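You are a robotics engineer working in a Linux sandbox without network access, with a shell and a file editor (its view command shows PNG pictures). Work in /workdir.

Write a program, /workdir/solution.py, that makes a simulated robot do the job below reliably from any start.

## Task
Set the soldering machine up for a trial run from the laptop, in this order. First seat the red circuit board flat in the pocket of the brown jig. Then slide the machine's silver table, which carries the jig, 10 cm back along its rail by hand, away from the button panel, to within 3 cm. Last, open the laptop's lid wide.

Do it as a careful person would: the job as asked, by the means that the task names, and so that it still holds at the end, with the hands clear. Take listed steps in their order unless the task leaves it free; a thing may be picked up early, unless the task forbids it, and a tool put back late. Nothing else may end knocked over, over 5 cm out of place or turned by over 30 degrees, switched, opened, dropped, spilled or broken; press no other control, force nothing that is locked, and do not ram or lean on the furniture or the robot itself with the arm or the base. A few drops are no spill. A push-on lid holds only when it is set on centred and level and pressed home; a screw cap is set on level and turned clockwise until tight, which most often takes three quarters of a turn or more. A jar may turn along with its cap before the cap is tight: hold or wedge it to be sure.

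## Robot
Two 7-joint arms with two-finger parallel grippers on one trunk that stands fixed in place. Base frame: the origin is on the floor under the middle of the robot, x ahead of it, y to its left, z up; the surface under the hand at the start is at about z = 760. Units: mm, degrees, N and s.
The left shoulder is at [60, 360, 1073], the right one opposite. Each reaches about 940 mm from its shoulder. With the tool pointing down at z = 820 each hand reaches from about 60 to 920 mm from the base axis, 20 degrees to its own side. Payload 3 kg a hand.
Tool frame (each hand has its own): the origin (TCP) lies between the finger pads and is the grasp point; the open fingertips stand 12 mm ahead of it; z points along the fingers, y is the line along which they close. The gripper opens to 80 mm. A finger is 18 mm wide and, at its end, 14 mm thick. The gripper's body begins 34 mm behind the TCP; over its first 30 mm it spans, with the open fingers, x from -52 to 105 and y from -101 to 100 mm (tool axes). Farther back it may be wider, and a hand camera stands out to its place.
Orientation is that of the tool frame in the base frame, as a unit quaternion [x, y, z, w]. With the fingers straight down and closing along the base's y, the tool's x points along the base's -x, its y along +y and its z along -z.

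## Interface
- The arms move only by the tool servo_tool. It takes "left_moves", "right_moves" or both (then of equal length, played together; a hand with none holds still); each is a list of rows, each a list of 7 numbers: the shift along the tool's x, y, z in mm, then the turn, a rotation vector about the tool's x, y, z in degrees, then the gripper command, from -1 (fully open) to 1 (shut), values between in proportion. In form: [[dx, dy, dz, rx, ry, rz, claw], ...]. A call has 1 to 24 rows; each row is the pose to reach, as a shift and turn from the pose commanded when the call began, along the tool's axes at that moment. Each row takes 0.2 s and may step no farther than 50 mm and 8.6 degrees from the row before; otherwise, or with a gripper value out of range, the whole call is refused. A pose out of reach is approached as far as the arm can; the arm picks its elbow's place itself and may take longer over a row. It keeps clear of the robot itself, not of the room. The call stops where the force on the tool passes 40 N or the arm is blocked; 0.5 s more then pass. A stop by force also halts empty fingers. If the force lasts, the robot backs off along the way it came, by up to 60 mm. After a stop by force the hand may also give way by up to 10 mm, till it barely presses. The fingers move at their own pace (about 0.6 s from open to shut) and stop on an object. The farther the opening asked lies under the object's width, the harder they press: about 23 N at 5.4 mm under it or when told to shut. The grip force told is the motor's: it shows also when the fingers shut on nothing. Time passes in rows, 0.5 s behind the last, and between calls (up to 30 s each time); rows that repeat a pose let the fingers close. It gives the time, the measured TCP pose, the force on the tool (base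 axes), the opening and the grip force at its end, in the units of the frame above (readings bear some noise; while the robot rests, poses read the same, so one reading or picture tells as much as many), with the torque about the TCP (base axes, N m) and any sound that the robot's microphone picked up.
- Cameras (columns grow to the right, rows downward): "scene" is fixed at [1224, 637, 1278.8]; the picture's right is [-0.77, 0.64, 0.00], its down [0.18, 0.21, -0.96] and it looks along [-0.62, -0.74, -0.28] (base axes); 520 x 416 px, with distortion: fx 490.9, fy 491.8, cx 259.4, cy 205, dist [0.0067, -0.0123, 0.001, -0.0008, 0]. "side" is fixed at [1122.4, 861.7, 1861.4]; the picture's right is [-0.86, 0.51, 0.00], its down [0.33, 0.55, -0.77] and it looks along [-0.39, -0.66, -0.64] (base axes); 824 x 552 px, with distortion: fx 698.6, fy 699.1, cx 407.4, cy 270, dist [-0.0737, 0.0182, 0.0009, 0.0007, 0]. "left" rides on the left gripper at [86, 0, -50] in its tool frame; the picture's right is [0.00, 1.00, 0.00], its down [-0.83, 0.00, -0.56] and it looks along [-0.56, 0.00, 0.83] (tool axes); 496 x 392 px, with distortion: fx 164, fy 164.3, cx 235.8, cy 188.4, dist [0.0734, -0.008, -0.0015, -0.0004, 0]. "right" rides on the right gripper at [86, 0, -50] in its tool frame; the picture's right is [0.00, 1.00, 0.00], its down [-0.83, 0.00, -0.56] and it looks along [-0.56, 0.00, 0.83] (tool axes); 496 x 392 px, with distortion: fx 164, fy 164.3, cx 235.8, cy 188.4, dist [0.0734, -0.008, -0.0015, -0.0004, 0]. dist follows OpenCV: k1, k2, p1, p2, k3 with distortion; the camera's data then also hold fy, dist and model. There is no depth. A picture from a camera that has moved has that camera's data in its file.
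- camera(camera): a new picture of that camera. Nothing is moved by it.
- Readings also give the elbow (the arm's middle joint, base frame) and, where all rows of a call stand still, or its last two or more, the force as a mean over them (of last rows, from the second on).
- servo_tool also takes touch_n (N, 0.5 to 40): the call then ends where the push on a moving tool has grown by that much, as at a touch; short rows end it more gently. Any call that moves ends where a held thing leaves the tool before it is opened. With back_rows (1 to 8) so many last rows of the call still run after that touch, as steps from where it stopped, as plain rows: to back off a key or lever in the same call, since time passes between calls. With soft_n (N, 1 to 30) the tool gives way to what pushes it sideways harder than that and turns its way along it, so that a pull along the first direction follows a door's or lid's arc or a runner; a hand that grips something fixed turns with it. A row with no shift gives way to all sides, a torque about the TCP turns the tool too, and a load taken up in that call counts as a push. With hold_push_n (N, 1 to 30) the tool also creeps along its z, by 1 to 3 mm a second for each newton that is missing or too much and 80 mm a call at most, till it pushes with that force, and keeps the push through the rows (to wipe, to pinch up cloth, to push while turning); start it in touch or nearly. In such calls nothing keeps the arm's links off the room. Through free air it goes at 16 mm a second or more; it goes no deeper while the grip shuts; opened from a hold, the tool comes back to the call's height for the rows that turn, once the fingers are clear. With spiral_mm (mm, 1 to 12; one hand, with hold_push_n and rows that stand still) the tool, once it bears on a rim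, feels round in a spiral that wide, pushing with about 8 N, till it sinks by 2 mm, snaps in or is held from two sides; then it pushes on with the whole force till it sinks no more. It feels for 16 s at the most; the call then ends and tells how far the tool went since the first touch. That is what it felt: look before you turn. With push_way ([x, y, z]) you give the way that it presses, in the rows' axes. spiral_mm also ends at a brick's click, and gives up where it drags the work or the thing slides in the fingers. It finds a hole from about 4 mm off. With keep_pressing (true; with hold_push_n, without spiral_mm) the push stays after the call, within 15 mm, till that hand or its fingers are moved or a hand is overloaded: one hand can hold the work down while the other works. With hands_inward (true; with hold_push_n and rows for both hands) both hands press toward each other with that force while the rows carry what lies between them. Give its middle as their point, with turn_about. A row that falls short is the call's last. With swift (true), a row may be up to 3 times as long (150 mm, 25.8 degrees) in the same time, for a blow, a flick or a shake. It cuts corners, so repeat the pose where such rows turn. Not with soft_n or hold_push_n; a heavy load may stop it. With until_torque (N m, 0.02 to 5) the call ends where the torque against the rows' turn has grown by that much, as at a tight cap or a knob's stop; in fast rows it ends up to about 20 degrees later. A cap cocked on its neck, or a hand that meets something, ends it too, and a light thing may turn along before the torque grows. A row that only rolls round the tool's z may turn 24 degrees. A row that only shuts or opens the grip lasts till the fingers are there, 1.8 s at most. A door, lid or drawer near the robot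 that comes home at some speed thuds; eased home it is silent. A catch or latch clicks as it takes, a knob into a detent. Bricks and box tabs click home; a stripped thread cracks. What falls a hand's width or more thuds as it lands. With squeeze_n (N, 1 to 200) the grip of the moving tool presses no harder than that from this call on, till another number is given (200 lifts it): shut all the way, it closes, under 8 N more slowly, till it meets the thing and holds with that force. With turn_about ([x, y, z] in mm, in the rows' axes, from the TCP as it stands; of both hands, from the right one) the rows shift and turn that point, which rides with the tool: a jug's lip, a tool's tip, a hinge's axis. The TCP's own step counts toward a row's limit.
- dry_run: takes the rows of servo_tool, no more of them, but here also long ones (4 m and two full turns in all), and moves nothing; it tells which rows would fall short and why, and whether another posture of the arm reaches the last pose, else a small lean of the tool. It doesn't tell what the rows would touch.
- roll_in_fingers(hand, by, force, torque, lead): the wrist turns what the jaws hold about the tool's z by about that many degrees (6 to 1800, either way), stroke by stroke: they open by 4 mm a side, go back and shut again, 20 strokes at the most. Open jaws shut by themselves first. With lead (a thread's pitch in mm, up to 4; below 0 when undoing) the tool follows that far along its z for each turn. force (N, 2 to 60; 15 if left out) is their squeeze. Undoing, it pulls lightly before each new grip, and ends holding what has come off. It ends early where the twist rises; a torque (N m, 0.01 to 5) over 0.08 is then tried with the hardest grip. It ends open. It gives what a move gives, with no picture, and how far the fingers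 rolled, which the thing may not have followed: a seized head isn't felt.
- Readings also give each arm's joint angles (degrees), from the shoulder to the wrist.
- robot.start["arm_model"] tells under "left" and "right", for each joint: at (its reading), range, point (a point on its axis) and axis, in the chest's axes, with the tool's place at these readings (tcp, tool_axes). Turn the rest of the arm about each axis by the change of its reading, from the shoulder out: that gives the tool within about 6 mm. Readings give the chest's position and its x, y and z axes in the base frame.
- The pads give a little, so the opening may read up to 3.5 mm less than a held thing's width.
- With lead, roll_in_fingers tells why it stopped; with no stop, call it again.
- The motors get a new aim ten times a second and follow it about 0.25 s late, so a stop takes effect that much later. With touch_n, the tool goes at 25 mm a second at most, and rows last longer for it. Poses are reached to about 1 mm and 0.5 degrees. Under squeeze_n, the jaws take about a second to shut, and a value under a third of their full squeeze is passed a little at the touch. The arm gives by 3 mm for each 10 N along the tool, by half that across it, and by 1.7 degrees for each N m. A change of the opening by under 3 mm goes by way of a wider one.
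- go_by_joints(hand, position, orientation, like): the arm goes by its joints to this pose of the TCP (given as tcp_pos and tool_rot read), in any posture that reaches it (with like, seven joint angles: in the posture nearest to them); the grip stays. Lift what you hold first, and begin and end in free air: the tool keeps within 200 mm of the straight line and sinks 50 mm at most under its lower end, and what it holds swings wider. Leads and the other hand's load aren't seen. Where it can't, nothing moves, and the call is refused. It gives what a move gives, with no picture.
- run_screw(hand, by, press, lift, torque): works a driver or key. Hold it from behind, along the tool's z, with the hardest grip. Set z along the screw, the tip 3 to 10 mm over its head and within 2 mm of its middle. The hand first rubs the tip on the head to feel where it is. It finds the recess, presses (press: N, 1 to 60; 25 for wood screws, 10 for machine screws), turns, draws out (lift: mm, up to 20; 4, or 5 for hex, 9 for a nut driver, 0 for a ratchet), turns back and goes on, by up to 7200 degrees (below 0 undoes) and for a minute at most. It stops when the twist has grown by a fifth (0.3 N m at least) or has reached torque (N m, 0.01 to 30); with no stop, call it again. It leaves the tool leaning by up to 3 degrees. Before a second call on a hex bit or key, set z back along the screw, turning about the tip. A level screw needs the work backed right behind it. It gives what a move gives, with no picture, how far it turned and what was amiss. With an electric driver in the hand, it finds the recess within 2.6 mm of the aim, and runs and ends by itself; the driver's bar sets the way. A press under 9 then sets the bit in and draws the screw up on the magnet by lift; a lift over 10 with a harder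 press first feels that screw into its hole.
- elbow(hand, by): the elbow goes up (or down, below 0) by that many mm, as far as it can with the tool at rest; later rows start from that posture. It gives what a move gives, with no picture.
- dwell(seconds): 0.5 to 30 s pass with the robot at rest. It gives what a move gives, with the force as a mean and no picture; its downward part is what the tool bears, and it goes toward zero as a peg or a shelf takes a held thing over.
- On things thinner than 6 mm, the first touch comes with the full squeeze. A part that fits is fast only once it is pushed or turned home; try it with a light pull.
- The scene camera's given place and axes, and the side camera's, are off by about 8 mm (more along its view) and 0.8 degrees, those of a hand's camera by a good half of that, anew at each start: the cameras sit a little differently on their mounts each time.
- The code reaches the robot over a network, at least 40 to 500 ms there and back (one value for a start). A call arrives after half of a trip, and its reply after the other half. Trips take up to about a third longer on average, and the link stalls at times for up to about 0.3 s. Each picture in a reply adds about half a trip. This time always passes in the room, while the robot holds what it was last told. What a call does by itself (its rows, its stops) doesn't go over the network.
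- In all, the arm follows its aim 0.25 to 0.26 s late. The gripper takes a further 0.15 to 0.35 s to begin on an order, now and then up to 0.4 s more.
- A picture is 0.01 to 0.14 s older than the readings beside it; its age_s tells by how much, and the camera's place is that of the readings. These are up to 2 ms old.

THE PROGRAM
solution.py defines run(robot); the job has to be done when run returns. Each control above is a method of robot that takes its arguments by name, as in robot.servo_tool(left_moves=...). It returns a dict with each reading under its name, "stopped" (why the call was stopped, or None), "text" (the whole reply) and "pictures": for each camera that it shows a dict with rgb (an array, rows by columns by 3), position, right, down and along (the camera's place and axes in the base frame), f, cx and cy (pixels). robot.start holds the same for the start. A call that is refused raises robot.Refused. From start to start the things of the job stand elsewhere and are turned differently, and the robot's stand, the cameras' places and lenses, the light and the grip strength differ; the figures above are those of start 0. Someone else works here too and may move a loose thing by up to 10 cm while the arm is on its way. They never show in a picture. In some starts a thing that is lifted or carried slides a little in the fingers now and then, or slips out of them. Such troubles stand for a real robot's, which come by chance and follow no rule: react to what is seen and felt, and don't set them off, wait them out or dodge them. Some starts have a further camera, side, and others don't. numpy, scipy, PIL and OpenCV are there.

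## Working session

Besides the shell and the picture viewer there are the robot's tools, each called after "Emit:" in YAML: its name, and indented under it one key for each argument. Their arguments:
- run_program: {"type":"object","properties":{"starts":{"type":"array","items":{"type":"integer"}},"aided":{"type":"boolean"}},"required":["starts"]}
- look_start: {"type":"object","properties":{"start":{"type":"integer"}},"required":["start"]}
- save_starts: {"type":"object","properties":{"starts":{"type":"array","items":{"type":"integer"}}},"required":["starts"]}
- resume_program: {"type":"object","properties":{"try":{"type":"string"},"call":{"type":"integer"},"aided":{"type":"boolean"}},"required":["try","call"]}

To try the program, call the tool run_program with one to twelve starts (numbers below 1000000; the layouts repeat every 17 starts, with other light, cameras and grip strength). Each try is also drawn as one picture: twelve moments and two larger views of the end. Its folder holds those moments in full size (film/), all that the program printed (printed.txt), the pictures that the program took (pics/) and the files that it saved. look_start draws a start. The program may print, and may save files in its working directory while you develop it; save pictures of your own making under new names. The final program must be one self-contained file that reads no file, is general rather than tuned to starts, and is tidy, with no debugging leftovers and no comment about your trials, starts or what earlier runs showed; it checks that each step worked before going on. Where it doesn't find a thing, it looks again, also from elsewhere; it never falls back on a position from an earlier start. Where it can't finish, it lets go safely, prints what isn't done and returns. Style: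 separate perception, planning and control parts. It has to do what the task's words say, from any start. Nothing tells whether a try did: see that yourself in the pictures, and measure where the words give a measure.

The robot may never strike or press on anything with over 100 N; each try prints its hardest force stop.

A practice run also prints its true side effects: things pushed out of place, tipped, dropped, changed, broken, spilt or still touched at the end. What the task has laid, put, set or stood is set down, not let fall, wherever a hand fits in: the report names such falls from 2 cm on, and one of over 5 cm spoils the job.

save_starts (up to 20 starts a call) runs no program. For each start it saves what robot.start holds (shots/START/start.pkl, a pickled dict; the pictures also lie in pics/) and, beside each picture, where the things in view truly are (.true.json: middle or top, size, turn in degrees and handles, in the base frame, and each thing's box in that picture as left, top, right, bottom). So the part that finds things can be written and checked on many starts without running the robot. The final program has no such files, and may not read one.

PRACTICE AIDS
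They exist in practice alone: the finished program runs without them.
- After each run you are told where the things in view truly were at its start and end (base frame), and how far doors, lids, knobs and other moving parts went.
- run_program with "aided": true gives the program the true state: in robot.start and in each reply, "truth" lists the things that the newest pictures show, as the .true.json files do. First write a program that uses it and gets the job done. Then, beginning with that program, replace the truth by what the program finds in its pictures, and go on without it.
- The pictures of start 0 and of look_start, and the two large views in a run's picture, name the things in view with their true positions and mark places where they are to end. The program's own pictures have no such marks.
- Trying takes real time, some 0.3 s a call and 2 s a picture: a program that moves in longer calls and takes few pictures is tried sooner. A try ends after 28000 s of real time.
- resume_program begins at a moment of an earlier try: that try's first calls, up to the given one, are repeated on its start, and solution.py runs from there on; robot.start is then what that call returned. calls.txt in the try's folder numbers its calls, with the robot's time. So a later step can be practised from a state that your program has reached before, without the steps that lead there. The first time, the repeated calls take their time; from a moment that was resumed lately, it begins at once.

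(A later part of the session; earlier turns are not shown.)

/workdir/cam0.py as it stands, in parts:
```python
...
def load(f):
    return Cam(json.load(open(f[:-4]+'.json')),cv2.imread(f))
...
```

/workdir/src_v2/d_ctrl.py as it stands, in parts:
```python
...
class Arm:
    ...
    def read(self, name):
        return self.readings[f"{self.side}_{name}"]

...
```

```bash
cd /workdir && cat src/c_plan.py src/d_ctrl.py
```

```text
# ======================================================================================
# Planning
# ======================================================================================

SHOULDERS = {"left": np.array([60.0, 360.0]), "right": np.array([60.0, -360.0])}
PANEL_FRONT = -97.0
STOP_BUTTON_SIDE = -240.0
STOP_BUTTON_LENGTH = 20.0
GRIP_DEPTH = 7.0
CARRY_HEIGHT = 36.0
LOW_CARRY_Z = BENCH_Z + 90.0
FRONT_SPOT = np.array([-205.0, 0.0, 0.0])
FINGER_STAGGER = 28.0
TABLE_TRAVEL = 100.0
TABLE_EDGE_DEPTH = JIG_HEIGHT + 6.0
LID_GOAL = 127.0
LID_WIDE = 117.0
LID_CATCH_SIDE = -100.0
LID_CATCH_LEAN = 15.0
LID_CATCH_ANGLE = 5.5
LID_FIRST_LIFT = 34.0
LID_HOOK_DEPTH = 13.0
LOWER_PAD_TIP = np.array([0.0, FULL_GAP / 2, FINGERTIP])


def hand_turn(lean=0.0, roll=0.0):
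    """Fingers down in a thing's frame, then leant towards its x and rolled about their own length."""
    return Rotation.from_euler("YZ", (180.0 - lean, roll), degrees=True)


def hand_at(frame, place, yaw=0.0, lean=0.0, roll=0.0, point=(0.0, 0.0, 0.0)):
    """The tool pose that puts a point of the tool at a place in a thing's frame."""
    turn = Rotation.from_euler("z", yaw, degrees=True) * hand_turn(lean, roll)
    return frame * Pose(np.array(place, float) - turn.apply(point), turn)


def hand_down(x, y, z, yaw=0.0):
    return hand_at(Pose.level((x, y, z), yaw), (0, 0, 0))


REST = {"left": hand_down(480, 330, 1150), "right": hand_down(540, -480, 1180)}
HANDOVER = hand_at(Pose.level((420, 0, 970), -90), (0, 0, 0), lean=90)
JIG_LOOKOUTS = [hand_down(560, y, 1180) for y in (240, 100, 400, -50)]
BOARD_LOOKOUTS = [hand_down(x, y, 1090) for x, y in ((300, 0), (460, 200), (380, -140), (620, 220), (760, 220),
                                                     (520, 400), (560, -40))]
LAPTOP_LOOKOUTS = [hand_down(x, y, 1120) for x, y in ((620, -280), (620, -420), (560, -150), (480, -330))]


def calibration_poses(jig):
    """Views of the jig that differ enough in orientation to tell how the camera is mounted."""
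    return [hand_at(jig, (10, 10, 50), yaw=45), hand_at(jig, (0, 0, 78), lean=20),
            hand_at(jig, (10, -10, 50), yaw=-45), hand_at(jig, (10, 0, 45))]


def for_wrist(board, side):
    """The board's pose with its x in the half circle that this side's wrist turns to with ease."""
    heading = np.degrees(np.arctan2(*(board.pos[:2] - SHOULDERS[side])[::-1]))
    return facing(board, min(0.0, heading + 5.0) if side == "left" else max(0.0, heading - 5.0))


def over_board(board, height, along=0.0, across=0.0, lean=0.0):
    """Open fingers at both long edges of the board, their tips `height` short of its upper face."""
    return hand_at(board, (along, across, 0), lean=lean, point=(0, 0, FINGERTIP + height))


def body_is_clear(tool, machine):
    """Whether the gripper's body keeps off the things on the bench and off the machine's panel.

    `machine` is the pose of the jig on the table at its front stop.
    """
    corners = tool.at(BODY_CORNERS)
    low, high = machine.inverse().at(corners).min(0), machine.inverse().at(corners).max(0)
    at_stop_button = low[1] < STOP_BUTTON_SIDE and high[0] > PANEL_FRONT - STOP_BUTTON_LENGTH
    at_panel = (high[0] > PANEL_FRONT or at_stop_button) and low[2] < 5 - JIG_HEIGHT
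    return corners[:, 2].min() > BENCH_Z + 22 and not at_panel


def can_rest_at(board, machine):
    """Whether something could bear the board there: the bench or a tray, the table or the jig."""
    lowest = board.at(BOARD_CORNERS)[:, 2].min()
    behind_panel = machine.inverse().at(board.pos)[0] - PANEL_FRONT
    on_bench = behind_panel < 20 and -20 < lowest - BENCH_Z < 50
    return on_bench or (behind_panel > -20 and -45 < lowest - machine.pos[2] < 35)


def viewpoint(board, height, machine):
    """A pose with the fingers down, `height` above the board's highest corner, from which to see it."""
    top = np.array([*board.pos[:2], board.at(BOARD_CORNERS)[:, 2].max()])
    if top[2] > machine.pos[2] - 45:
        top[2] = max(top[2], machine.pos[2] - 10)
    poses = [over_board(Pose.level(top, board.yaw), height)]
    poses += [over_board(Pose.level(top, machine.yaw), height, -back) for back in range(0, 120, 20)]
    return next((pose for pose in poses if body_is_clear(pose, machine)), poses[-1])


def grips(board, machine):
    """Ways to grip the board, as arguments of over_board, the best first."""
    uphill = 1 if board.axis(0)[2] > 0 else -1
    places = [(0, 0), (20 * uphill, 0), (0, 2.5), (0, -2.5), (-20 * uphill, 0), (32 * uphill, 0), (-32 * uphill, 0)]
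    upright = float(np.degrees(np.arcsin(board.axis(0)[2])))
    leans = (0.0, -upright / 2, -upright, 12 - upright, -12 - upright)
    for along, across in places:
        for lean in leans:
            if body_is_clear(over_board(board, -GRIP_DEPTH, along, across, lean), machine):
                yield along, across, lean
                break


def grip_depth(held):
    """How far the fingertips reach beyond the board's upper face, for its pose in the tool frame."""
    tips = [(side * FINGER_WIDTH / 2, 0, FINGERTIP) for side in (-0.6, 0.6)]
    return -held.inverse().at(tips)[:, 2].min()


def carry_route(tool, held, jig):
    """Low over the bench to the machine's front, up, and in over the jig."""
    over_jig = to_seat(tool, tool * held, jig, CARRY_HEIGHT)
    front = over_jig.shifted(jig.rot.apply(FRONT_SPOT))
    if jig.inverse().at(tool.pos)[0] > FRONT_SPOT[0]:
        return [tool.at_height(max(tool.pos[2], over_jig.pos[2])), over_jig]
    return [tool.at_height(LOW_CARRY_Z), front.at_height(LOW_CARRY_Z), front, over_jig]


def off_the_panel(board, machine):
    """The shift and the turn that bring a board near the panel towards where it can be gripped."""
    way = (machine.at(FRONT_SPOT) - board.pos) * (1, 1, 0)
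    return way * min(1.0, 25.0 / np.linalg.norm(way)), -seat_error(board, machine).yaw


def off_the_obstacle(board, torque):
    """The same for a board beside a thing on which one finger has come down; the torque tells which."""
    return -18.0 * np.sign(board.axis(0) @ torque) * board.levelled().axis(1), 0.0


def dragging_stroke(board, machine, shift, turn):
    """First and last pose of fingertips that drag the board, turning it as far as the panel leaves room."""
    for back, share in ((0, 0.5), (20, 0.5), (20, 0.3), (20, 0.15), (20, 0), (30, 0), (40, 0)):
        spot = Pose.level(board.pos - back * machine.axis(0), machine.yaw)
        first, last = (hand_at(spot, (0, 0, 0), side * share * turn, point=(0, 0, FINGERTIP)) for side in (-1, 1))
        if body_is_clear(first, machine) and body_is_clear(last.shifted(shift), machine):
            break
    return first, last.shifted(shift)


def other_face(board):
    return board * Pose(-BOARD_THICKNESS * UP, Rotation.from_euler("x", 180, degrees=True))


def second_grip(board, first):
    """Where the other hand can grip the board beside the fingers of the first."""
    along = board.inverse().at(first.pos)[0]
    return over_board(board, -GRIP_DEPTH, along - np.copysign(FINGER_STAGGER, along))


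def to_seat(tool, board, jig, height):
    """The tool pose that brings the board over the pocket, level, its top `height` above the rim."""
    return jig.shifted(height * UP) * facing(board, jig.yaw).inverse() * tool


def seat_error(board, jig):
    """The board's pose in the jig's frame."""
    return facing(jig.inverse() * board, 0.0)


def corner_miss(error):
    """How far the board's worst corner is from its place in the pocket, seen from above."""
    return float(np.abs(error.at(BOARD_CORNERS) - BOARD_CORNERS)[:, :2].max())


def is_seated(error):
    return corner_miss(error) < 4.0 and error.tilt < 1.5 and error.pos[2] < 2.2


def coaxing_path(board, jig):
    """For fingertips on a board that hangs on the rim: over the pocket, and round in a small circle."""
    contact = over_board(board, 0.0)
    over = to_seat(contact, board, jig, seat_error(board, jig).pos[2])
    circle = [over.shifted(1.5 * np.array([np.cos(a), np.sin(a), 0])) for a in np.arange(9) * np.pi / 4]
    return glide(contact, over, 8) + circle + [over]


def at_table_edge(jig, distance):
    """Shut fingertips at the height of the table's plate, at a distance in front of the jig."""
    return hand_at(jig, (-JIG_SIZE[0] / 2 - distance, 0, -TABLE_EDGE_DEPTH), lean=20,
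                   point=(-FINGER_WIDTH / 2, 0, FINGERTIP))


def at_lid_edge(edge, x, z, lean=LID_CATCH_LEAN):
    """The open hand with the tip of its lower pad at (x, z) from a point on the shut lid's front edge."""
    return hand_at(edge, (x, 0, z), lean=lean, roll=-90, point=LOWER_PAD_TIP)


def hinge_of(edge):
    return edge * Pose.level((HINGE_RADIUS, 0, -HINGE_DEPTH), 0)


def hooking_lid(edge, angle):
    """The hand that bears the lid at an angle: first on its pad, later with its tip on the bezel."""
    lean = np.interp(angle, (10, 35, 90, 130), (30, 33, 52, 62))
    lid = lid_pose(hinge_of(edge), angle)
    rim = edge.inverse().at(lid.at((-HINGE_RADIUS, 0, HINGE_DEPTH - LID_THICKNESS)))
    slope = np.radians(min(lean, 90 - angle))
    return at_lid_edge(edge, rim[0] + LID_HOOK_DEPTH * np.sin(slope), rim[2] - LID_HOOK_DEPTH * np.cos(slope), lean)


def lid_lookouts(hinge):
    return [hand_at(hinge, (-170, -190, 160), yaw=35, lean=30), hand_at(hinge, (-170, 0, 270), lean=20)]


def glide(start, goal, count):
    """So many evenly spaced poses on the straight way to the goal."""
    swing = (start.rot.inv() * goal.rot).as_rotvec()
    return [Pose(start.pos + share * (goal.pos - start.pos), start.rot * Rotation.from_rotvec(share * swing))
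            for share in np.arange(1, count + 1) / count]


def interpolate(start, goals, step, turn):
    """Poses along straight lines through the goals, no more than `step` and `turn` apart."""
    poses = []
    for goal in goals:
        poses += glide(start, goal, int(max(start.distance(goal) / step, start.angle(goal) / turn)) + 1)
        start = goal
    return poses


# ======================================================================================
# Control
# ======================================================================================

MAX_ROWS = 24


class Arm:
    """One arm with its gripper and its hand camera."""

    def __init__(self, robot, readings, side):
        self.robot, self.readings, self.side = robot, readings, side
        self.opening = FULL_GAP
        picture = readings["pictures"].get(side) or robot.camera(camera=side)["pictures"][side]
        self.eye = Eye(picture, self.pose)

    def read(self, name):
        return self.readings[f"{self.side}_{name}"]

    @property
    def pose(self):
        return Pose(np.array(self.read("tcp_pos"), float), Rotation.from_quat(self.read("tool_rot")))

    @property
    def gap(self):
        return self.read("finger_gap")

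    def look(self):
        return View(self.robot.camera(camera=self.side)["pictures"][self.side], self.eye, self.pose, self.gap)

    def _rows(self, origin, poses):
        claw = 1.0 - 2.0 * self.opening / FULL_GAP
        steps = [origin.inverse() * pose for pose in poses]
        return {f"{self.side}_moves": [[*step.pos.tolist(), *step.rot.as_rotvec(degrees=True).tolist(), claw]
                                       for step in steps]}

    def play(self, poses, **options):
        """Go through closely spaced poses.  True unless the arm was stopped on the way."""
        origin = self.pose
        for first in range(0, len(poses), MAX_ROWS):
            part = poses[first:first + MAX_ROWS]
            self.readings.update(self.robot.servo_tool(**self._rows(origin, part), **options))
            if self.readings["stopped"]:
                return False
            origin = part[-1]
        return True

    def move(self, *goals, step=45.0, turn=8.0, **options):
        """Go through the goals in straight lines and come to rest.  True unless stopped."""
        return self.play(interpolate(self.pose, goals, step, turn) + [goals[-1]], **options)

    def travel(self, *goals):
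        """Go through free air, in another posture if the straight way is beyond the joints."""
        goal = goals[-1]
        if not self.move(*goals):
            raise Failure(f"the {self.side} arm was stopped: {self.readings['stopped']}")
        if not self.is_at(goal):
            self.move(goal)
        if not self.is_at(goal):
            try:
                self.readings.update(self.robot.go_by_joints(hand=self.side, position=goal.pos.tolist(),
                                                             orientation=goal.rot.as_quat().tolist()))
            except self.robot.Refused:
                pass
        return self.is_at(goal)

    def is_at(self, goal):
        return self.pose.distance(goal) < 6.0 and self.pose.angle(goal) < 3.0

    def feel(self, goal, force=2.5, step=3.0):
        """Go slowly towards the goal.  True if something was touched on the way."""
        return not self.move(goal, step=step, turn=2.0, touch_n=force)

    def shift(self, vector, step=20.0):
        return self.move(self.pose.shifted(vector), step=step)

    def rise_to(self, height):
        if self.pose.pos[2] < height:
            self.shift((height - self.pose.pos[2]) * UP, step=40.0)

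    def press(self, poses, way, force):
        """Go through the poses while pushing in a direction with a steady force."""
        return self.play(poses, hold_push_n=force, push_way=self.pose.rot.inv().apply(way).tolist())

    def set_opening(self, opening):
        self.opening = opening
        self.play([self.pose])
```

```bash
cd /workdir && cat src/e_job.py
```

```text
# ======================================================================================
# The job
# ======================================================================================

ATTEMPTS = 14


class BoardLost(Exception):
    """The board is not where it was, or not in the fingers: it has to be found anew."""


def holds_board(arm):
    return arm.opening < BOARD_SIZE[1] and abs(arm.gap - BOARD_SIZE[1]) < 5.0


def let_go(arm):
    """Open the hand, first setting down what it holds, and draw it clear."""
    if holds_board(arm):
        arm.feel(arm.pose.at_height(BENCH_Z), step=2.5)
    arm.set_opening(FULL_GAP)
    arm.move(arm.pose.backed(50), step=20.0)


def park(arm):
    if not arm.is_at(REST[arm.side]):
        arm.set_opening(FULL_GAP)
        arm.travel(arm.pose.backed(70), REST[arm.side])


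def find_jig(arm):
    """Find the jig, and calibrate the hand's camera on it."""
    for lookout in JIG_LOOKOUTS:
        arm.travel(lookout)
        jig = spot_jig(arm.look())
        if jig is None:
            continue
        arm.travel(hand_at(jig, (-10, 0, 100)))
        views = [arm.look()]
        jig = measure_jig(views[0], jig)
        if jig is not None:
            for pose in calibration_poses(jig):
                arm.travel(pose)
                views.append(arm.look())
            jig = calibrate_on_jig(views, jig)
        if jig is not None:
            print('DBG jig', ps(jig), arm.eye.mount.round(2))
            return jig
        arm.rise_to(lookout.pos[2])
    raise Failure("the jig was not found")


def find_board(arm, machine, lookouts):
    """Find the board and hover over it."""
    heights = (BENCH_Z, machine.pos[2] - JIG_HEIGHT, machine.pos[2])
    for lookout in lookouts:
        arm.rise_to(machine.pos[2] + 60)
        arm.travel(lookout)
        centres = [np.array([*lookout.pos[:2], height + BOARD_HEIGHT]) for height in heights]
        rough = search_board(arm.look(), centres, 440, lambda pose: can_rest_at(pose, machine))
        print('DBG spot', ps(rough))
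        board = rough and close_in_on_board(arm, rough, machine)
        if board:
            return board
    raise Failure("the red board was not found")


def close_in_on_board(arm, board, machine):
    """Come down over the board in stages, looking each time, until it lies still under the fingers."""
    far, near = 110.0, 22.0
    height = far
    for _ in range(8):
        board = for_wrist(board, arm.side)
        goal = viewpoint(board, height, machine)
        if np.linalg.norm((goal.pos - arm.pose.pos)[:2]) > 25 or goal.angle(arm.pose) > 20:
            arm.rise_to(goal.pos[2] + 30)
            arm.travel(goal.at_height(arm.pose.pos[2]))
        arm.travel(goal)
        seen = measure_board(arm.look(), board, 145, 180)
        seen = seen if seen and can_rest_at(seen, machine) else None
        print('DBG close', height, ps(seen))
        if seen and height == near and seen.distance(board) < 6 and seen.angle(board) < 4:
            return seen
        if not seen and height == far:
            break
        board, height = (seen, near) if seen else (board, far)
    return None


def drag_board(arm, contact, path, opening):
    """Press both fingertips on the board at `contact`, and draw it along a path by friction."""
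    arm.set_opening(opening)
    arm.travel(contact.shifted(18 * UP))
    arm.feel(contact.shifted(-5 * UP))
    rise = arm.pose.pos[2] - contact.pos[2]
    arm.press([pose.shifted(rise * UP) for pose in [contact] * 4 + path], -UP, 6.0)
    arm.shift(18 * UP)
    arm.set_opening(FULL_GAP)


def reach_round_board(arm, board, machine):
    """Bring the open fingers down on both sides of the board.  Gives the board's pose as seen then.

    If the panel, or a thing under one finger, bars every grip, the board is dragged away from it.
    """
    shift, turn = off_the_panel(board, machine)
    for grip in grips(board, machine):
        above = over_board(board, 5.0, *grip)
        if arm.pose.angle(above) > 3 or arm.pose.distance(above) > 25:
            arm.feel(over_board(board, 25.0, *grip), step=5.0)
        if arm.feel(above, step=5.0) or arm.feel(above) or arm.feel(over_board(board, -GRIP_DEPTH, *grip)):
            arm.press([arm.pose] * 5, arm.pose.axis(2), 3.0)
        view = arm.look()
        seen = board_between_fingers(view, board)
        print('DBG down', np.round(grip), ps(seen), seen and round(grip_depth(arm.pose.inverse() * seen), 1), arm.read("torque"), arm.read("contact_force"), arm.pose.pos)
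        if seen is None or seen.distance(board) > 4:
            raise BoardLost
        if grip_depth(arm.pose.inverse() * seen) > (1.0 if shows_parts(view, seen) else 3.5):
            return seen
        shift, turn = off_the_obstacle(board, arm.read("torque"))
        arm.move(above)
    first, last = dragging_stroke(board, machine, shift, turn)
    print('DBG free', ps(board), ps(first), ps(last))
    arm.travel(arm.pose.at_height(first.pos[2] + 40), first.shifted(40 * UP))
    drag_board(arm, first, glide(first, last, 20), 48.0)
    raise BoardLost


def carry(arm, *goals, step=40.0):
    arrived = holds_board(arm) and arm.move(*goals, step=step)
    if not holds_board(arm):
        raise BoardLost
    if not arrived:
        raise Failure(f"the board could not be carried: {arm.readings['stopped']}")


def pick_board(arm, board, machine):
    """Grip the board by its long edges and lift it.

    Gives its pose in the tool frame, and whether it is the wrong way up.
    """
    board = reach_round_board(arm, board, machine)
    held = arm.pose.inverse() * board
    arm.set_opening(0.0)
    carry(arm, arm.pose.shifted(30 * UP), step=15.0)
    view = arm.look()
    held = board_in_hand(view, held)
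    return held, shows_parts(view, view.tool * held)


def turn_board_over(holder, other, held, place):
    """Pass the board to the other hand, which lays it on a free place of the bench, its other face up."""
    try:
        carry(holder, holder.pose.at_height(max(holder.pose.pos[2], HANDOVER.pos[2])), HANDOVER)
        board = other_face(holder.pose * board_in_hand(holder.look(), held))
        grip = second_grip(board, holder.pose)
        if other.travel(grip.backed(120), grip.backed(25)) and not other.feel(grip):
            other.set_opening(0.0)
        print('DBG hand', other.pose.distance(grip), other.gap, holder.gap, other.readings['stopped'])
        if holds_board(other):
            holder, other, held = other, holder, other.pose.inverse() * board
        park(other)
        laid = for_wrist(place, holder.side) * held.inverse()
        carry(holder, laid.at_height(HANDOVER.pos[2]), laid.shifted(15 * UP))
        let_go(holder)
    finally:
        for arm in (other, holder):
            if not holds_board(arm):
                park(arm)


def sight_board_and_jig(arm, held, jig):
    """One picture tells how the board sits in the fingers and where the jig is behind it."""
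    if not holds_board(arm):
        raise BoardLost
    view = arm.look()
    held = board_in_hand(view, held)
    view.hide((view.tool * held).at([corner - depth * UP for corner in BOARD_CORNERS for depth in (0, 6)]))
    seen = remeasure_jig(view, jig, JIG_OUTLINE)
    return held, seen.at_height(jig.pos[2]) if seen else jig


def lower_board(arm, jig, held):
    """Line the board up with the pocket while lowering it until the fingertips are at the rim, and let go."""
    held, jig = sight_board_and_jig(arm, held, jig)
    for clearance, tolerance in ((10.0, 1.2), (2.0, 0.55)):
        for _ in range(6):
            arm.feel(to_seat(arm.pose, arm.pose * held, jig, grip_depth(held) + clearance), force=4.0, step=4.0)
            held, jig = sight_board_and_jig(arm, held, jig)
            error = seat_error(arm.pose * held, jig)
            print('DBG lower', clearance, ps(error), round(corner_miss(error), 2), bool(arm.readings['stopped']))
            if corner_miss(error) < tolerance and error.pos[2] < grip_depth(held) + clearance + 1.0:
                break
    arm.set_opening(BOARD_SIZE[1] + 3.5)
    arm.shift(15 * UP, step=8.0)
    arm.set_opening(FULL_GAP)
    return jig


def settle_board(arm, jig):
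    """Look at the jig from above, and coax a board that hangs on its rim into the pocket.

    Gives the jig's pose, and whether the board lies flat in it.
    """
    for tries_left in (3, 2, 1, 0):
        arm.rise_to(jig.pos[2] + 35)
        arm.travel(hand_at(jig, (10, 0, 50)))
        view = arm.look()
        jig = remeasure_jig(view, jig, JIG_OUTSIDE) or measure_jig(view, jig) or jig
        board = measure_board(view, jig, 16)
        print('DBG seat', ps(board and seat_error(board, jig)))
        if not board or corner_miss(seat_error(board, jig)) > 10:
            break
        if is_seated(seat_error(board, jig)):
            return jig, True
        if tries_left:
            drag_board(arm, over_board(board, 0.0), coaxing_path(board, jig), 25.0)
    return jig, False


def seat_board(arm, helper, machine):
    """Put the board into the pocket, fetching it anew whenever it is lost.  Gives the jig's pose."""
    jig, lookouts, first_place = machine, BOARD_LOOKOUTS, None
    for _ in range(ATTEMPTS):
        board = find_board(arm, machine, lookouts)
        first_place = first_place or board.levelled().at_height(BENCH_Z + BOARD_HEIGHT)
        try:
            held, wrong_way_up = pick_board(arm, board, machine)
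            if wrong_way_up:
                turn_board_over(arm, helper, held, first_place)
            else:
                carry(arm, *carry_route(arm.pose, held, jig))
                jig = lower_board(arm, jig, held)
        except BoardLost:
            print('DBG lost', arm.gap, arm.pose.pos)
            let_go(arm)
        lookouts = [hand_down(*arm.pose.pos[:2], 1060), *BOARD_LOOKOUTS]
        if machine.inverse().at(arm.pose.pos)[0] > PANEL_FRONT:
            jig, seated = settle_board(arm, jig)
            if seated:
                return jig
    raise Failure("the board would not go into the pocket")


def touch_table_edge(arm, jig):
    """Bring the shut fingers down in front of the table, and forward until they meet its edge."""
    arm.opening = 0.0
    for distance in (45, 70):
        before_edge = at_table_edge(jig, distance)
        arm.travel(before_edge.shifted(75 * UP))
        if not arm.feel(before_edge, step=5.0) and arm.feel(at_table_edge(jig, 5)):
            return
        arm.rise_to(before_edge.pos[2] + 75)
    raise Failure("the table's edge was not felt")


def push_table(arm, jig, way):
    """Push the table back by its front edge.  Gives the pose at which the jig should be then."""
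    touch_table_edge(arm, jig)
    start, back = arm.pose.pos, jig.axis(0)
    for _ in range(2):
        if not arm.shift((way - (arm.pose.pos - start) @ back) * back, step=6.0):
            break
    expected = jig.shifted(((arm.pose.pos - start) @ back) * back)
    arm.shift(-25 * back)
    arm.shift(80 * UP, step=40.0)
    arm.opening = FULL_GAP
    return expected


def refind_jig(arm, expected):
    """The jig's pose after a push, found by way of the board in it."""
    for place, reach in (((-5, 0, 60), 25), ((-50, 0, 130), 120)):
        arm.travel(hand_at(expected, place))
        view = arm.look()
        board = measure_board(view, expected, reach)
        jig = board and remeasure_jig(view, board.levelled().at_height(expected.pos[2]), JIG_OUTSIDE)
        if jig:
            return jig
    raise Failure("the jig was not found again after the push")


def slide_table(arm, start):
    """Slide the table back, measuring its way on the jig, and see that the board is still seated."""
    jig, travel = start, 0.0
    for _ in range(4):
        jig = refind_jig(arm, push_table(arm, jig, TABLE_TRAVEL - travel))
        travel = start.inverse().at(jig.pos)[0]
        print('DBG way', travel)
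        if travel > TABLE_TRAVEL - 8.0:
            break
    if abs(travel - TABLE_TRAVEL) > 25.0:
        raise Failure(f"the table went {travel:.0f} mm")
    if not settle_board(arm, jig)[1]:
        raise Failure("the board came out of its seat")


def find_laptop(arm):
    """Find the shut laptop.  Gives the point of its lid's front edge where the finger is to catch it."""
    for lookout in LAPTOP_LOOKOUTS:
        arm.travel(lookout)
        lid = measure_laptop(arm.look())
        if lid:
            arm.travel(hand_at(lid, (-LID_SIZE[0] / 2, 0, 215)))
            lid = measure_laptop(arm.look())
        if lid:
            print('DBG lid', ps(lid))
            return (lid * Pose.level((-LID_SIZE[0] / 2, LID_CATCH_SIDE, 0), 0)).at_height(BENCH_Z + LAPTOP_HEIGHT)
    raise Failure("the laptop was not found")


def feel_lid_edge(arm, edge):
    """Touch the lid's top and then its front face.  Gives the edge as felt, or None."""
    heel = LOWER_PAD_TIP + (0, FINGER_THICKNESS, 0)
    arm.travel(at_lid_edge(edge, 35, 90), at_lid_edge(edge, 35, 45))
    if not (arm.feel(at_lid_edge(edge, 35, 14), step=5.0) or arm.feel(at_lid_edge(edge, 35, -4), step=2.5)):
        return None
    edge = edge.shifted(edge.inverse().at(arm.pose.at(heel))[2] * UP)
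    in_front = at_lid_edge(edge, -28, -7)
    arm.move(at_lid_edge(edge, 30, 14), at_lid_edge(edge, -28, 14), step=20.0)
    if arm.feel(in_front, step=4.0) or arm.feel(in_front) or not arm.feel(at_lid_edge(edge, 22, -7)):
        return None
    print('DBG edge', ps(edge), edge.inverse().at(arm.pose.at(LOWER_PAD_TIP)))
    return edge.shifted((edge.inverse().at(arm.pose.at(LOWER_PAD_TIP))[0] + 0.8) * edge.axis(0))


def catch_lid(arm, edge, force):
    """Raise the lid a little with the pad pressed on its edge.  True if the finger then gets under it."""
    arm.press([arm.pose] * 6, edge.axis(0), force)
    arm.press(glide(arm.pose, arm.pose.shifted(LID_FIRST_LIFT * UP), 18), edge.axis(0), force)
    under = hooking_lid(edge, LID_CATCH_ANGLE)
    arm.shift(-20 * edge.axis(0), step=10.0)
    arm.move(under.shifted(-26 * edge.axis(0)), step=10.0, turn=4.0)
    if arm.feel(under, force=3.0):
        print('DBG blocked', edge.inverse().at(arm.pose.at(LOWER_PAD_TIP)))
        arm.shift(-20 * edge.axis(0))
        return False
    return True


def swing_lid(arm, edge, start):
    """Follow the lid's arc from an angle to the goal, and draw the hand back."""
    arc = [hooking_lid(edge, angle) for angle in np.arange(start, LID_GOAL + 1, 2.0)]
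    arm.move(*arc, step=15.0, turn=4.0)
    print('DBG arc', arm.pose.distance(arc[-1]), arm.readings['stopped'], arm.read('joint angles'))
    arm.move(arm.pose.backed(130), step=20.0)


def inspect_lid(arm, edge):
    """How far the lid stands open, or None if its screen is not seen."""
    hinge = hinge_of(edge) * Pose.level((0, -LID_CATCH_SIDE, 0), 0)
    for lookout in lid_lookouts(hinge):
        arm.travel(lookout)
        angle = measure_lid_angle(arm.look(), hinge)
        print('DBG angle', angle, ps(hinge))
        if angle:
            return angle
    return None


def open_laptop(arm):
    """Open the lid wide: from shut, or on from where an earlier swing has left it."""
    edge = angle = None
    for force in (9.0, 11.0, 13.0, 13.0):
        if angle:
            start = angle - 12.0
            arm.travel(hooking_lid(edge, start).backed(70))
            arm.feel(hooking_lid(edge, start), step=5.0)
        else:
            start = LID_CATCH_ANGLE
            edge = feel_lid_edge(arm, find_laptop(arm))
            if not (edge and catch_lid(arm, edge, force)):
                arm.shift(120 * UP, step=30.0)
                continue
        swing_lid(arm, edge, start)
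        angle = inspect_lid(arm, edge)
        if angle and angle >= LID_WIDE:
            return
    raise Failure("the lid would not open wide")


def run(robot):
    readings = dict(robot.start)
    left, right = Arm(robot, readings, "left"), Arm(robot, readings, "right")
    undone = ["seat the board", "slide the table back", "open the laptop", "draw the hands clear"]
    try:
        right.travel(REST["right"])
        jig = seat_board(left, right, find_jig(left))
        undone.pop(0)
        slide_table(left, jig)
        undone.pop(0)
        park(left)
        open_laptop(right)
        undone.pop(0)
        park(right)
        print("Done: the board is seated, the table is slid back and the laptop is open.")
    except (Failure, robot.Refused) as reason:
        for arm in (left, right):
            let_go(arm)
        print(f"Not done: {', '.join(undone)} ({reason}).")
```

```bash
cd /workdir && cat ed.py dev.py spy.py summ.py calls.py sheet.py && cat stress5.py && cat stress2.py && cat d16.py && ls runs | tail -30
```

```text
def sub(f,old,new):
    s=open(f).read(); assert s.count(old)==1,(f,old,s.count(old)); open(f,'w').write(s.replace(old,new))
def between(f,a,b,new):
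    s=open(f).read(); i=s.index(a); j=s.index(b,i) if b else len(s); open(f,'w').write(s[:i]+new+s[j:])
A,B,C,D,E=['src/'+n+'.py' for n in('a_head','b_perc','c_plan','d_ctrl','e_job')]
import pickle, glob, numpy as np, cv2
exec(open('src/a_head.py').read()+open('src/b_perc.py').read().replace("print('DBG","VERB and print('DBG")+open('src/c_plan.py').read()); VERB=False; np.set_printoptions(suppress=True)
def views(run):
    log=pickle.load(open(run+'/log.pkl','rb')); st=log[0][2]
    eyes={s:Eye(st['pictures'][s],Pose(np.array(st[s+'_tcp_pos']),Rotation.from_quat(st[s+'_tool_rot']))) for s in('left','right')}; last=st; out=[]
    for k,(n,kw,o) in enumerate(log):
        if 'left_tcp_pos' in o: last=o
        if n=='camera' and kw['camera'] in eyes:
            s=kw['camera']
            args=(o['pictures'][s],eyes[s],Pose(np.array(last[s+'_tcp_pos']),Rotation.from_quat(last[s+'_tool_rot'])),last[s+'_finger_gap']); v=View(*args); v.args=args
            v.side=s; v.k=k; v.truth=o.get('truth'); out.append(v)
    return out
def ps(p): return 'None' if p is None else '%s yaw %.2f tilt %.2f'%(np.round(p.pos,2),p.yaw,p.tilt)
def draw(v,items,sc=2):
    im=cv2.resize(np.clip(v.rgb[...,::-1]*(0.6+0.4*v.clear[...,None]),0,255).astype(np.uint8),None,fx=sc,fy=sc,interpolation=cv2.INTER_CUBIC)
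    for pose,model in items:
        if pose is None: continue
        for u in v.project(pose.at(model[:,0])): cv2.circle(im,tuple(np.int32(((u+.5)*sc-.5)*16)),12,(0,255,255),-1,cv2.LINE_AA,4)
    return im
def calib(run):
    import os
    V=views(run); f='cache/'+run.split('/')[-1]+'.pkl'
    if os.path.exists(f):
        m,p,y=pickle.load(open(f,'rb')); V[0].eye.mount=m; j=Pose.level(p,y)
    else:
        j=measure_jig(V[1],facing(spot_jig(V[0]),0)); j=calibrate_on_jig(V[1:6],j)
        pickle.dump((V[0].eye.mount,j.pos,j.yaw),open(f,'wb'))
    for v in V: v.__init__(*v.args)
    return V,j
def edges_im(v,contrast,p,model,box,sc=3,raw=False,reach=1.2):
    pts,found,n,ins=find_edges(v,v.contrast(contrast),p,model,reach,v.eye.mount)
    miss=((v.project(p.at(pts))-found)*n).sum(1)
    c=v.contrast(contrast); im=np.clip(v.rgb[...,::-1],0,255).astype(np.uint8) if raw else cv2.cvtColor(np.clip(c*1.6+30,0,255).astype(np.uint8),cv2.COLOR_GRAY2BGR)
    im=cv2.resize(im,None,fx=sc,fy=sc,interpolation=cv2.INTER_CUBIC)
    for u in v.project(p.at(model[:,0])): cv2.circle(im,tuple(np.int32(((u+.5)*sc-.5)*16)),10,(255,255,0),-1,cv2.LINE_AA,4)
    for u,mm in zip(found,miss): cv2.circle(im,tuple(np.int32(((u+.5)*sc-.5)*16)),20,(0,255,0) if abs(mm)<1 else (0,0,255),-1,cv2.LINE_AA,4)
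    x0,y0,x1,y1=box
    return im[y0*sc:y1*sc,x0*sc:x1*sc]

def true_board(v):
    for t in v.truth or []:
        if t['name']=='circuit board' and t['size'][2]==12: return t

def allruns(first='runs/008'):
    seen=set()
    for run in sorted(glob.glob('runs/*_start*'),reverse=True):
        s=run.split('start')[1]
        if s in seen or not glob.glob(run+'/log.pkl') or run<first: continue
        seen.add(s); yield run

def pic_views(run,gap=80):
    """Views from the saved pictures of a try without log.pkl; calibrated on the jig."""
    import json
    out={}; eye=None
    for f in sorted(glob.glob(f'runs/{run}/pics/*left.png')):
        d=json.load(open(f[:-3]+'json')); d['rgb']=cv2.imread(f)[...,::-1]; d['position']=np.array(d['position'])
        cam=np.array([d['right'],d['down'],d['along']]).T; loc=np.array([[0,1,0],[-.829,0,-.559],[-.559,0,.829]]).T
        rot=Rotation.from_matrix(cam@loc.T); tool=Pose(d['position']-rot.apply(CAMERA_PLACE),rot)
        eye=eye or Eye(d,tool); out[int(f.split('/')[-1][:3])]=(d,eye,tool,gap)
    V=[View(*a) for a in list(out.values())[1:7]]
    j=measure_jig(V[1],facing(spot_jig(V[0]),0)); j=calibrate_on_jig(V[1:6],j)
    return {k:View(*a) for k,a in out.items()},j

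import pickle as _pk, traceback as _tb
class _Spy:
    def __init__(s,r): s._r=r; s.log=[('start',{},r.start)]; s.start=r.start; s.Refused=r.Refused
    def __getattr__(s,n):
        f=getattr(s._r,n)
        def g(**kw):
            o=f(**kw); s.log.append((n,kw,o)); return o
        return g
_run=run
def run(robot):
    import sys, io
    s=_Spy(robot); old=sys.stdout; sys.stdout=open('log.txt','w')
    try: _run(s)
    except Exception: old.write(_tb.format_exc()[-900:])
    finally:
        sys.stdout.close(); sys.stdout=old; _pk.dump(s.log,open('log.pkl','wb'))
def ps(p): return 'None' if not p else '%s yaw %.2f tilt %.2f'%(np.round(p.pos,2),p.yaw,p.tilt)
np.set_printoptions(suppress=True)
import pickle,sys,glob,numpy as np,re
for d in sorted(glob.glob(f'runs/{sys.argv[1]}_start*'),key=lambda d:int(d.split('start')[1])):
    t=open(d+'/log.txt').read().split('\n'); log=pickle.load(open(d+'/log.pkl','rb'))
    ev=[f"slip@{k}{[round(x) for x in o['left_tcp_pos']]}" for k,(n,kw,o) in enumerate(log) if 'left the tool' in (o.get('stopped') or '')]
    g=lambda key:[l[4+len(key):].strip() for l in t if l.startswith('DBG '+key)]
    F=max(np.linalg.norm(o[s+'_contact_force']) for n,kw,o in log for s in('left','right') if s+'_contact_force' in o)
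    print(d.split('/')[1],[l for l in t if l][-1][:90].split(':')[0] if 'Done' in t[-2] else t[-2],'| n',len(log),'lost',len(g('lost')),ev,'close',len(g('close')),'low',len(g('lower')),'seat',g('seat'),'blk',len(g('blocked')),'ang',[a.split()[0] for a in g('angle')],'F',round(F))
import pickle,sys,numpy as np
np.set_printoptions(suppress=True,linewidth=200)
log=pickle.load(open(sys.argv[1]+'/log.pkl','rb')); a,b=int(sys.argv[2]),int(sys.argv[3]); s=sys.argv[4] if len(sys.argv)>4 else 'left'
for k,(n,kw,o) in enumerate(log):
    if not a<=k<=b: continue
    if n=='camera':
        T=[(t['name'][:7],t.get('centre') or t.get('top'),t.get('yaw'),t.get('tilt')) for t in o.get('truth',[]) if t['name']=='board jig' or (t['name']=='circuit board' and t['size'][2]==12)]
        print(k,'cam',T)
    else:
        m=kw.get(s+'_moves'); ex={x:y for x,y in kw.items() if 'moves' not in x}
        print(k,n[:5],len(m) if m else '',round(m[-1][6],2) if m else '',ex or '',o[s+'_tcp_pos'],'F',o[s+'_contact_force'],'gap',o[s+'_finger_gap'],o[s+'_grip_force'],(o['stopped'] or '')[:90], [l for l in o['text'].split('\n') if 'sound' in l.lower() or 'heard' in l.lower()] or '')
import sys,glob,cv2,numpy as np,json
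run,a,b=sys.argv[1],int(sys.argv[2]),int(sys.argv[3]); cols=int(sys.argv[4]) if len(sys.argv)>4 else 6
fs=[f for f in sorted(glob.glob(f'runs/{run}/pics/*left.png')) if a<=int(f.split('/')[-1][:3])<=b]
print([(f.split('/')[-1][:3],[round(x) for x in json.load(open(f[:-3]+'json'))['position']]) for f in fs])
ims=[]
for f in fs:
    im=cv2.imread(f)[40:340,90:390]; im=cv2.resize(im,(250,250),interpolation=cv2.INTER_AREA); cv2.putText(im,f.split('/')[-1][:3],(4,16),0,0.55,(0,255,255),1); ims.append(im)
while len(ims)%cols: ims.append(ims[0]*0)
cv2.imwrite('v/a.png',np.vstack([np.hstack(ims[i:i+cols]) for i in range(0,len(ims),cols)]))

# ---- dev only: let the board go at a random row of the route's last stretch before the edge
import random as _rnd
_carry=carry; _drops=[]; ATTEMPTS=24; _N=5
def _tb_(arm):
    o=arm.robot.camera(camera='scene'); T=o.get('truth',[])+arm.robot.camera(camera=arm.side).get('truth',[])
    b=[(t['centre'],t['yaw'],t['tilt']) for t in T if t['name']=='circuit board' and t['size'][2]==12][:1]
    return b+[(t['name'],t['centre'],t['yaw'],t['tilt']) for t in T if t['name'] in('pen','blue board tray')][:2]
def carry(arm,*goals,step=40.0):
    if len(goals)>1 and goals[-1].pos[0]>700 and len(_drops)<_N and holds_board(arm) and arm.side=='left':
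        if len(goals)==2:
            front=goals[-1].shifted(FRONT_SPOT); goals=[arm.pose.at_height(LOW_CARRY_Z),front.at_height(LOW_CARRY_Z),front,goals[-1]]
        R=_rnd.Random(int(arm.eye.gains[0]*1e7)+len(_drops))
        poses=interpolate(arm.pose,goals,step,8.0)+[goals[-1]]
        ok=[i for i,p in enumerate(poses) if 500<p.pos[0]<610 and i>0 and p.pos[2]<1000]
        k=R.choice(ok); _drops.append(k); poses=poses[:k+3]
        if len(poses)>24: arm.play(poses[:-20]); k-=len(poses)-20; poses=poses[-20:]
        rows=arm._rows(arm.pose,poses)
        for r in rows['left_moves'][max(k-1,0):]: r[6]=-1.0
        arm.readings.update(arm.robot.servo_tool(**rows)); arm.opening=FULL_GAP
        arm.readings.update(arm.robot.dwell(seconds=1.0))
        print('DBG DROP',poses[k].pos.round(),_tb_(arm))
        raise BoardLost
    _carry(arm,*goals,step=step)
def slide_table(arm,jig): raise Failure('stress end')

# ---- dev only: lay the board the wrong way up first
_seat=seat_board
def seat_board(arm,helper,machine):
    for _ in range(4):
        try:
            board=find_board(arm,machine,BOARD_LOOKOUTS)
            held,w=pick_board(arm,board,machine)
            turn_board_over(arm,helper,held,board.levelled()); break
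        except BoardLost: print('DBG lost0'); let_go(arm)
    print('DBG ---- flipped')
    return _seat(arm,helper,machine)
from dev import *
import os
def feats(view,board):
    pixels = view.project(board.at(BOARD_FACE))
    red, redness, clear = (view.sample(image, pixels) for image in (view.contrast((1, 0, 0)), view.excess(0, 1), view.clear))
    c=clear>0.99
    return [((red < 0.75 * np.median(red)) & (redness < 0.2) & c).mean(), ((redness<0.12)&(red<np.median(red))&c).mean(), ((redness<-0.15)&c).mean(), c.mean()]
R=[]
for run in sorted(glob.glob('runs/0*_start*')):
    if run<'runs/010' or not os.path.exists(run+'/log.pkl') or 'runs/018' in run: continue
    try: V,j=calib(run)
    except Exception as e: print(run,e); continue
    for v in V:
        t=true_board(v)
        if v.side!='left' or not t or v.args[3]<78: continue
        c=np.array(t['centre']); h=v.tool.pos[2]-12-c[2]-6
        if not(8<h<60) or np.linalg.norm(v.tool.pos[:2]-c[:2])>70: continue
        fl=t['tilt']>90
        b=measure_board(v,Pose.level(c+(0,0,0 if fl else 6),t['yaw']+90),20)
        if b: R.append((run[5:],v.k,fl,c[2]>900,*feats(v,b)))
pickle.dump(R,open('cache/flip.pkl','wb'))
for fl in (False,True):
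    A=np.array([r[4:] for r in R if r[2]==fl]); print(fl,len(A),'min',A.min(0).round(3),'p5',np.percentile(A,5,0).round(3),'p95',np.percentile(A,95,0).round(3),'max',A.max(0).round(3))
019_start122
019_start123
019_start124
019_start125
019_start126
019_start127
019_start128
020_start200
020_start201
020_start202
020_start203
020_start204
020_start205
020_start206
020_start207
020_start208
021_start133
021_start136
021_start138
021_start140
022_start209
022_start210
022_start211
022_start212
022_start213
022_start214
022_start215
022_start216
022_start217
022_start218
```

```bash
cd /workdir && python3 - <<'E'
import pickle,numpy as np,glob,re
R=pickle.load(open('cache/flip.pkl','rb'))
up=[r for r in R if not r[2]]; fl=[r for r in R if r[2]]
print(len(up),len(fl))
for r in sorted(up,key=lambda r:-r[5])[:6]: print('up',r[:4],np.round(r[4:],3))
for r in sorted(fl,key=lambda r:r[5])[:5]: print('fl',r[:4],np.round(r[4:],3))
for r in sorted(fl,key=lambda r:r[6])[:5]: print('flg',r[:4],np.round(r[4:],3))
Q=[]
for f in sorted(glob.glob('runs/0*_start*/log.txt')):
    if f<'runs/012': continue
    t=open(f).read().split('\n')
    for i,l in enumerate(t):
        if l.startswith('DBG lower 10.0') and not any(x.startswith('DBG lower') for x in t[max(0,i-5):i]):
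            q=[x for x in t[max(0,i-9):i] if 'jigfit' in x]
            if len(q)>=2: Q.append((float(q[-2].split()[2]),f[5:17]))
Q.sort(); print(len(Q),Q[:12],np.median([q[0] for q in Q]))
print([l for f in sorted(glob.glob('runs/019*/log.txt')) for l in open(f).read().split('\n') if 'way' in l])
E
python3 - <<'E'
import pickle,numpy as np
log=pickle.load(open('/workdir/runs/019_start122/log.pkl','rb'))
for k,(n,kw,o) in enumerate(log):
    if n=='servo_tool' and 'left_moves' in kw and kw['left_moves'][-1][6]==1 and o['left_finger_gap']<5: print(k,len(kw['left_moves']),kw.get('touch_n'),o['left_tcp_pos'],o['left_contact_force'],(o['stopped'] or '')[:60])
E
```

```text
347 128
up ('017_start113', 63, False, np.False_) [0.22  0.152 0.    1.   ]
up ('017_start113', 408, False, np.False_) [0.228 0.14  0.    1.   ]
up ('017_start114', 130, False, np.False_) [0.172 0.112 0.    1.   ]
up ('021_start140', 315, False, np.False_) [0.192 0.088 0.    1.   ]
up ('014_start110', 81, False, np.False_) [0.1   0.052 0.    0.998]
up ('014_start110', 132, False, np.False_) [0.108 0.045 0.    1.   ]
fl ('012_start100', 48, True, np.False_) [0.228 0.22  0.055 0.738]
fl ('017_start115', 48, True, np.False_) [0.275 0.222 0.    1.   ]
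fl ('012_start101', 48, True, np.False_) [0.26  0.258 0.11  1.   ]
fl ('017_start113', 191, True, np.False_) [0.282 0.258 0.175 0.995]
fl ('011_start102', 251, True, np.False_) [0.272 0.262 0.162 1.   ]
flg ('017_start115', 48, True, np.False_) [0.275 0.222 0.    1.   ]
flg ('012_start100', 48, True, np.False_) [0.228 0.22  0.055 0.738]
flg ('017_start115', 46, True, np.False_) [0.31  0.282 0.072 1.   ]
flg ('017_start115', 50, True, np.False_) [0.312 0.272 0.072 1.   ]
flg ('017_start115', 52, True, np.False_) [0.312 0.29  0.075 1.   ]
25 [(0.5, '012_start100'), (0.51, '021_start138'), (0.58, '014_start110'), (0.59, '019_start121'), (0.62, '013_start106'), (0.62, '016_start106'), (0.62, '019_start124'), (0.62, '021_start133'), (0.63, '019_start120'), (0.63, '019_start125'), (0.63, '021_start136'), (0.67, '013_start107')] 0.67
['DBG way 100.6807739154957', 'DBG way 100.94024728599993', 'DBG way 100.23956838717118', 'DBG way 100.13920026028893', 'DBG way 101.02987519612236', 'DBG way 100.11695109677169', 'DBG way 101.32363335567834', 'DBG way 99.74133030692167', 'DBG way 100.7480257597881']
29 23 None [456.8, 144.1, 852.8] [0.2, 1.7, -0.8] stopped in row 7 (left hand): the held thing left the tool; 
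115 4 None [666.6, 318.5, 1017.0] [-0.4, -0.4, 0.2] 
116 17 2.5 [666.9, 320.9, 942.3] [0.4, 0.0, -0.4] 
117 15 2.5 [687.6, 320.0, 942.8] [0.6, -0.4, -0.4] stopped in row 9 (left hand): the force on the tool changed 
118 18 None [781.8, 320.2, 942.6] [-22.1, 1.8, 5.0] 
119 2 None [787.3, 320.1, 942.6] [-21.3, 0.5, 5.6] 
120 3 None [769.2, 320.4, 941.5] [0.5, -0.3, 0.3] 
121 4 None [768.7, 319.4, 1021.9] [0.4, -0.3, 0.3] 
```

View /workdir/start0/pics/000_side.png

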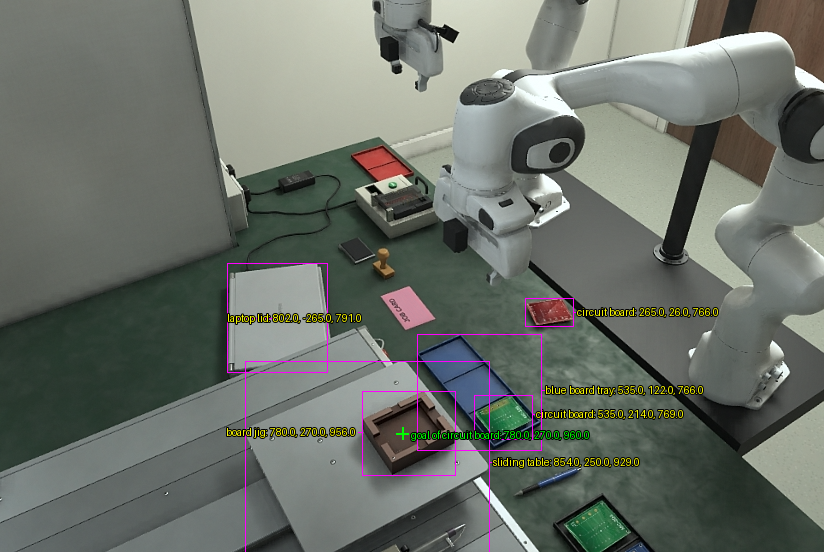

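```bash
cd /workdir && python3 - <<'E'
import numpy as np,glob
Q=[]
for f in sorted(glob.glob('runs/0*_start*/log.txt')):
    if f<'runs/012': continue
    t=open(f).read().split('\n'); armed=False
    for i,l in enumerate(t):
        if l.startswith('DBG down'): armed=True
        if l.startswith('DBG lost'): armed=False
        if armed and 'jigfit' in l: Q.append((float(l.split()[2]),f[5:17])); armed=False
Q.sort(); print(len(Q),Q[:12],np.median([q[0] for q in Q]))
E
sed -n 1,60p runs/019_start122/log.txt | cut -c1-150 | tail -32
```

```text
25 [(0.5, '012_start100'), (0.51, '021_start138'), (0.58, '014_start110'), (0.59, '019_start121'), (0.62, '013_start106'), (0.62, '016_start106'), (0.62, '019_start124'), (0.62, '021_start133'), (0.63, '019_start120'), (0.63, '019_start125'), (0.63, '021_start136'), (0.67, '013_start107')] 0.67
DBG held [-1.08  0.14  6.1 ] yaw 179.73 tilt 0.42
DBG lost 19.6 [ 687.8  325.4 1018.1]
DBG   jigfit 0.87 [780.41 320.24 971.24] yaw -0.17 tilt 0.07
DBG   fit 0.0
DBG   search []
DBG seat None
DBG   search [('[614.25 306.46 774.85] yaw -7.79 tilt 9.98', 0.75)]
DBG spot [614.25 306.46 774.85] yaw -7.79 tilt 9.98
DBG   fit 0.9
DBG close 110.0 [613.2  306.7  773.44] yaw -7.68 tilt 10.12
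DBG   fit 0.76
DBG   search [('[613.3  306.76 772.22] yaw -7.78 tilt 9.91', 0.75)]
DBG close 22.0 [613.3  306.76 772.22] yaw -7.78 tilt 9.91
DBG   fit 0.71
DBG   search [('[614.42 306.84 771.23] yaw -7.30 tilt 9.68', 0.69)]
DBG down [0. 0. 5.] [614.42 306.84 771.23] yaw -7.30 tilt 9.68 7.0 [0.03, 0.03, -0.02] [-0.1, -0.3, -0.1] [613.7 308.3 776.8]
DBG   fit 0.68
DBG   search [('[615.23 308.13 802.38] yaw -7.17 tilt 9.81', 0.65)]
DBG held [-1.24  0.2   4.53] yaw 179.09 tilt 4.74
DBG   fit 0.0
DBG   search []
DBG held None
DBG hand 2.8259407619384365 70.8 70.8 None
DBG   search [('[385.08  33.   772.54] yaw 130.02 tilt 0.65', 0.91)]
DBG spot [385.08  33.   772.54] yaw 130.02 tilt 0.65
DBG   fit 0.93
DBG close 110.0 [385.2   31.08 772.39] yaw -50.48 tilt 0.08
DBG   fit 0.98
DBG close 22.0 [385.84  31.2  771.43] yaw -50.41 tilt 0.26
DBG   fit 1.0
DBG down [0. 0. 0.] [386.09  31.3  771.22] yaw -50.39 tilt 0.12 5.5 [-0.02, 0.01, 0.01] [-0.7, 1.0, 0.7] [386.1  29.9 777.7]
DBG   fit 0.94
```

```bash
cd /workdir && sed -n 61,90p runs/019_start122/log.txt | cut -c1-130; ls runs/0*_start*/log.txt | wc -l; grep -l jigfit runs/0*_start*/log.txt | wc -l
```

```text
DBG held [1.31 0.09 5.52] yaw -179.66 tilt 0.18
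DBG   fit 0.93
DBG held [ 0.64 -0.09  5.89] yaw -179.76 tilt 0.28
DBG   jigfit 0.71 [780.83 319.78 971.24] yaw -0.13 tilt 0.00
DBG   fit 0.91
DBG held [0.9 0.  5.8] yaw -179.80 tilt 0.31
DBG   jigfit 0.59 [780.62 319.92 971.43] yaw -0.17 tilt 0.03
DBG lower 10.0 [ 0.97  1.05 17.26] yaw -0.03 tilt 0.23 1.07 False
DBG   fit 0.93
DBG held [0.78 0.   6.1 ] yaw -179.72 tilt 0.25
DBG   jigfit 0.62 [780.5  319.79 971.33] yaw -0.29 tilt 0.03
DBG lower 10.0 [-0.39 -1.63 15.96] yaw 0.01 tilt 0.14 1.64 False
DBG   fit 0.91
DBG held [ 1.11 -0.12  5.44] yaw -179.78 tilt 0.26
DBG   jigfit 0.6 [780.79 319.84 971.63] yaw -0.24 tilt 0.06
DBG lower 10.0 [-1.22  0.01 15.42] yaw 0.02 tilt 0.18 1.23 False
DBG   fit 0.93
DBG held [0.61 0.07 5.63] yaw -179.80 tilt 0.28
DBG   jigfit 0.6 [780.75 319.87 971.67] yaw -0.17 tilt 0.06
DBG lower 10.0 [ 0.5  -0.6  16.93] yaw -0.02 tilt 0.56 0.62 False
DBG   fit 0.94
DBG held [0.94 0.17 5.85] yaw -179.76 tilt 0.28
DBG   jigfit 0.69 [780.51 320.01 971.35] yaw -0.14 tilt 0.08
DBG lower 2.0 [-0.86  0.22  8.31] yaw -0.10 tilt 0.08 0.92 False
DBG   fit 0.91
DBG held [0.68 0.06 5.74] yaw -179.77 tilt 0.30
DBG   jigfit 0.72 [780.95 320.01 971.54] yaw -0.12 tilt 0.08
DBG lower 2.0 [ 0.06 -0.18  8.22] yaw -0.11 tilt 0.11 0.26 False
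DBG   jigfit 0.93 [780.46 320.05 971.16] yaw -0.15 tilt 0.09
DBG   fit 0.91
61
45
```

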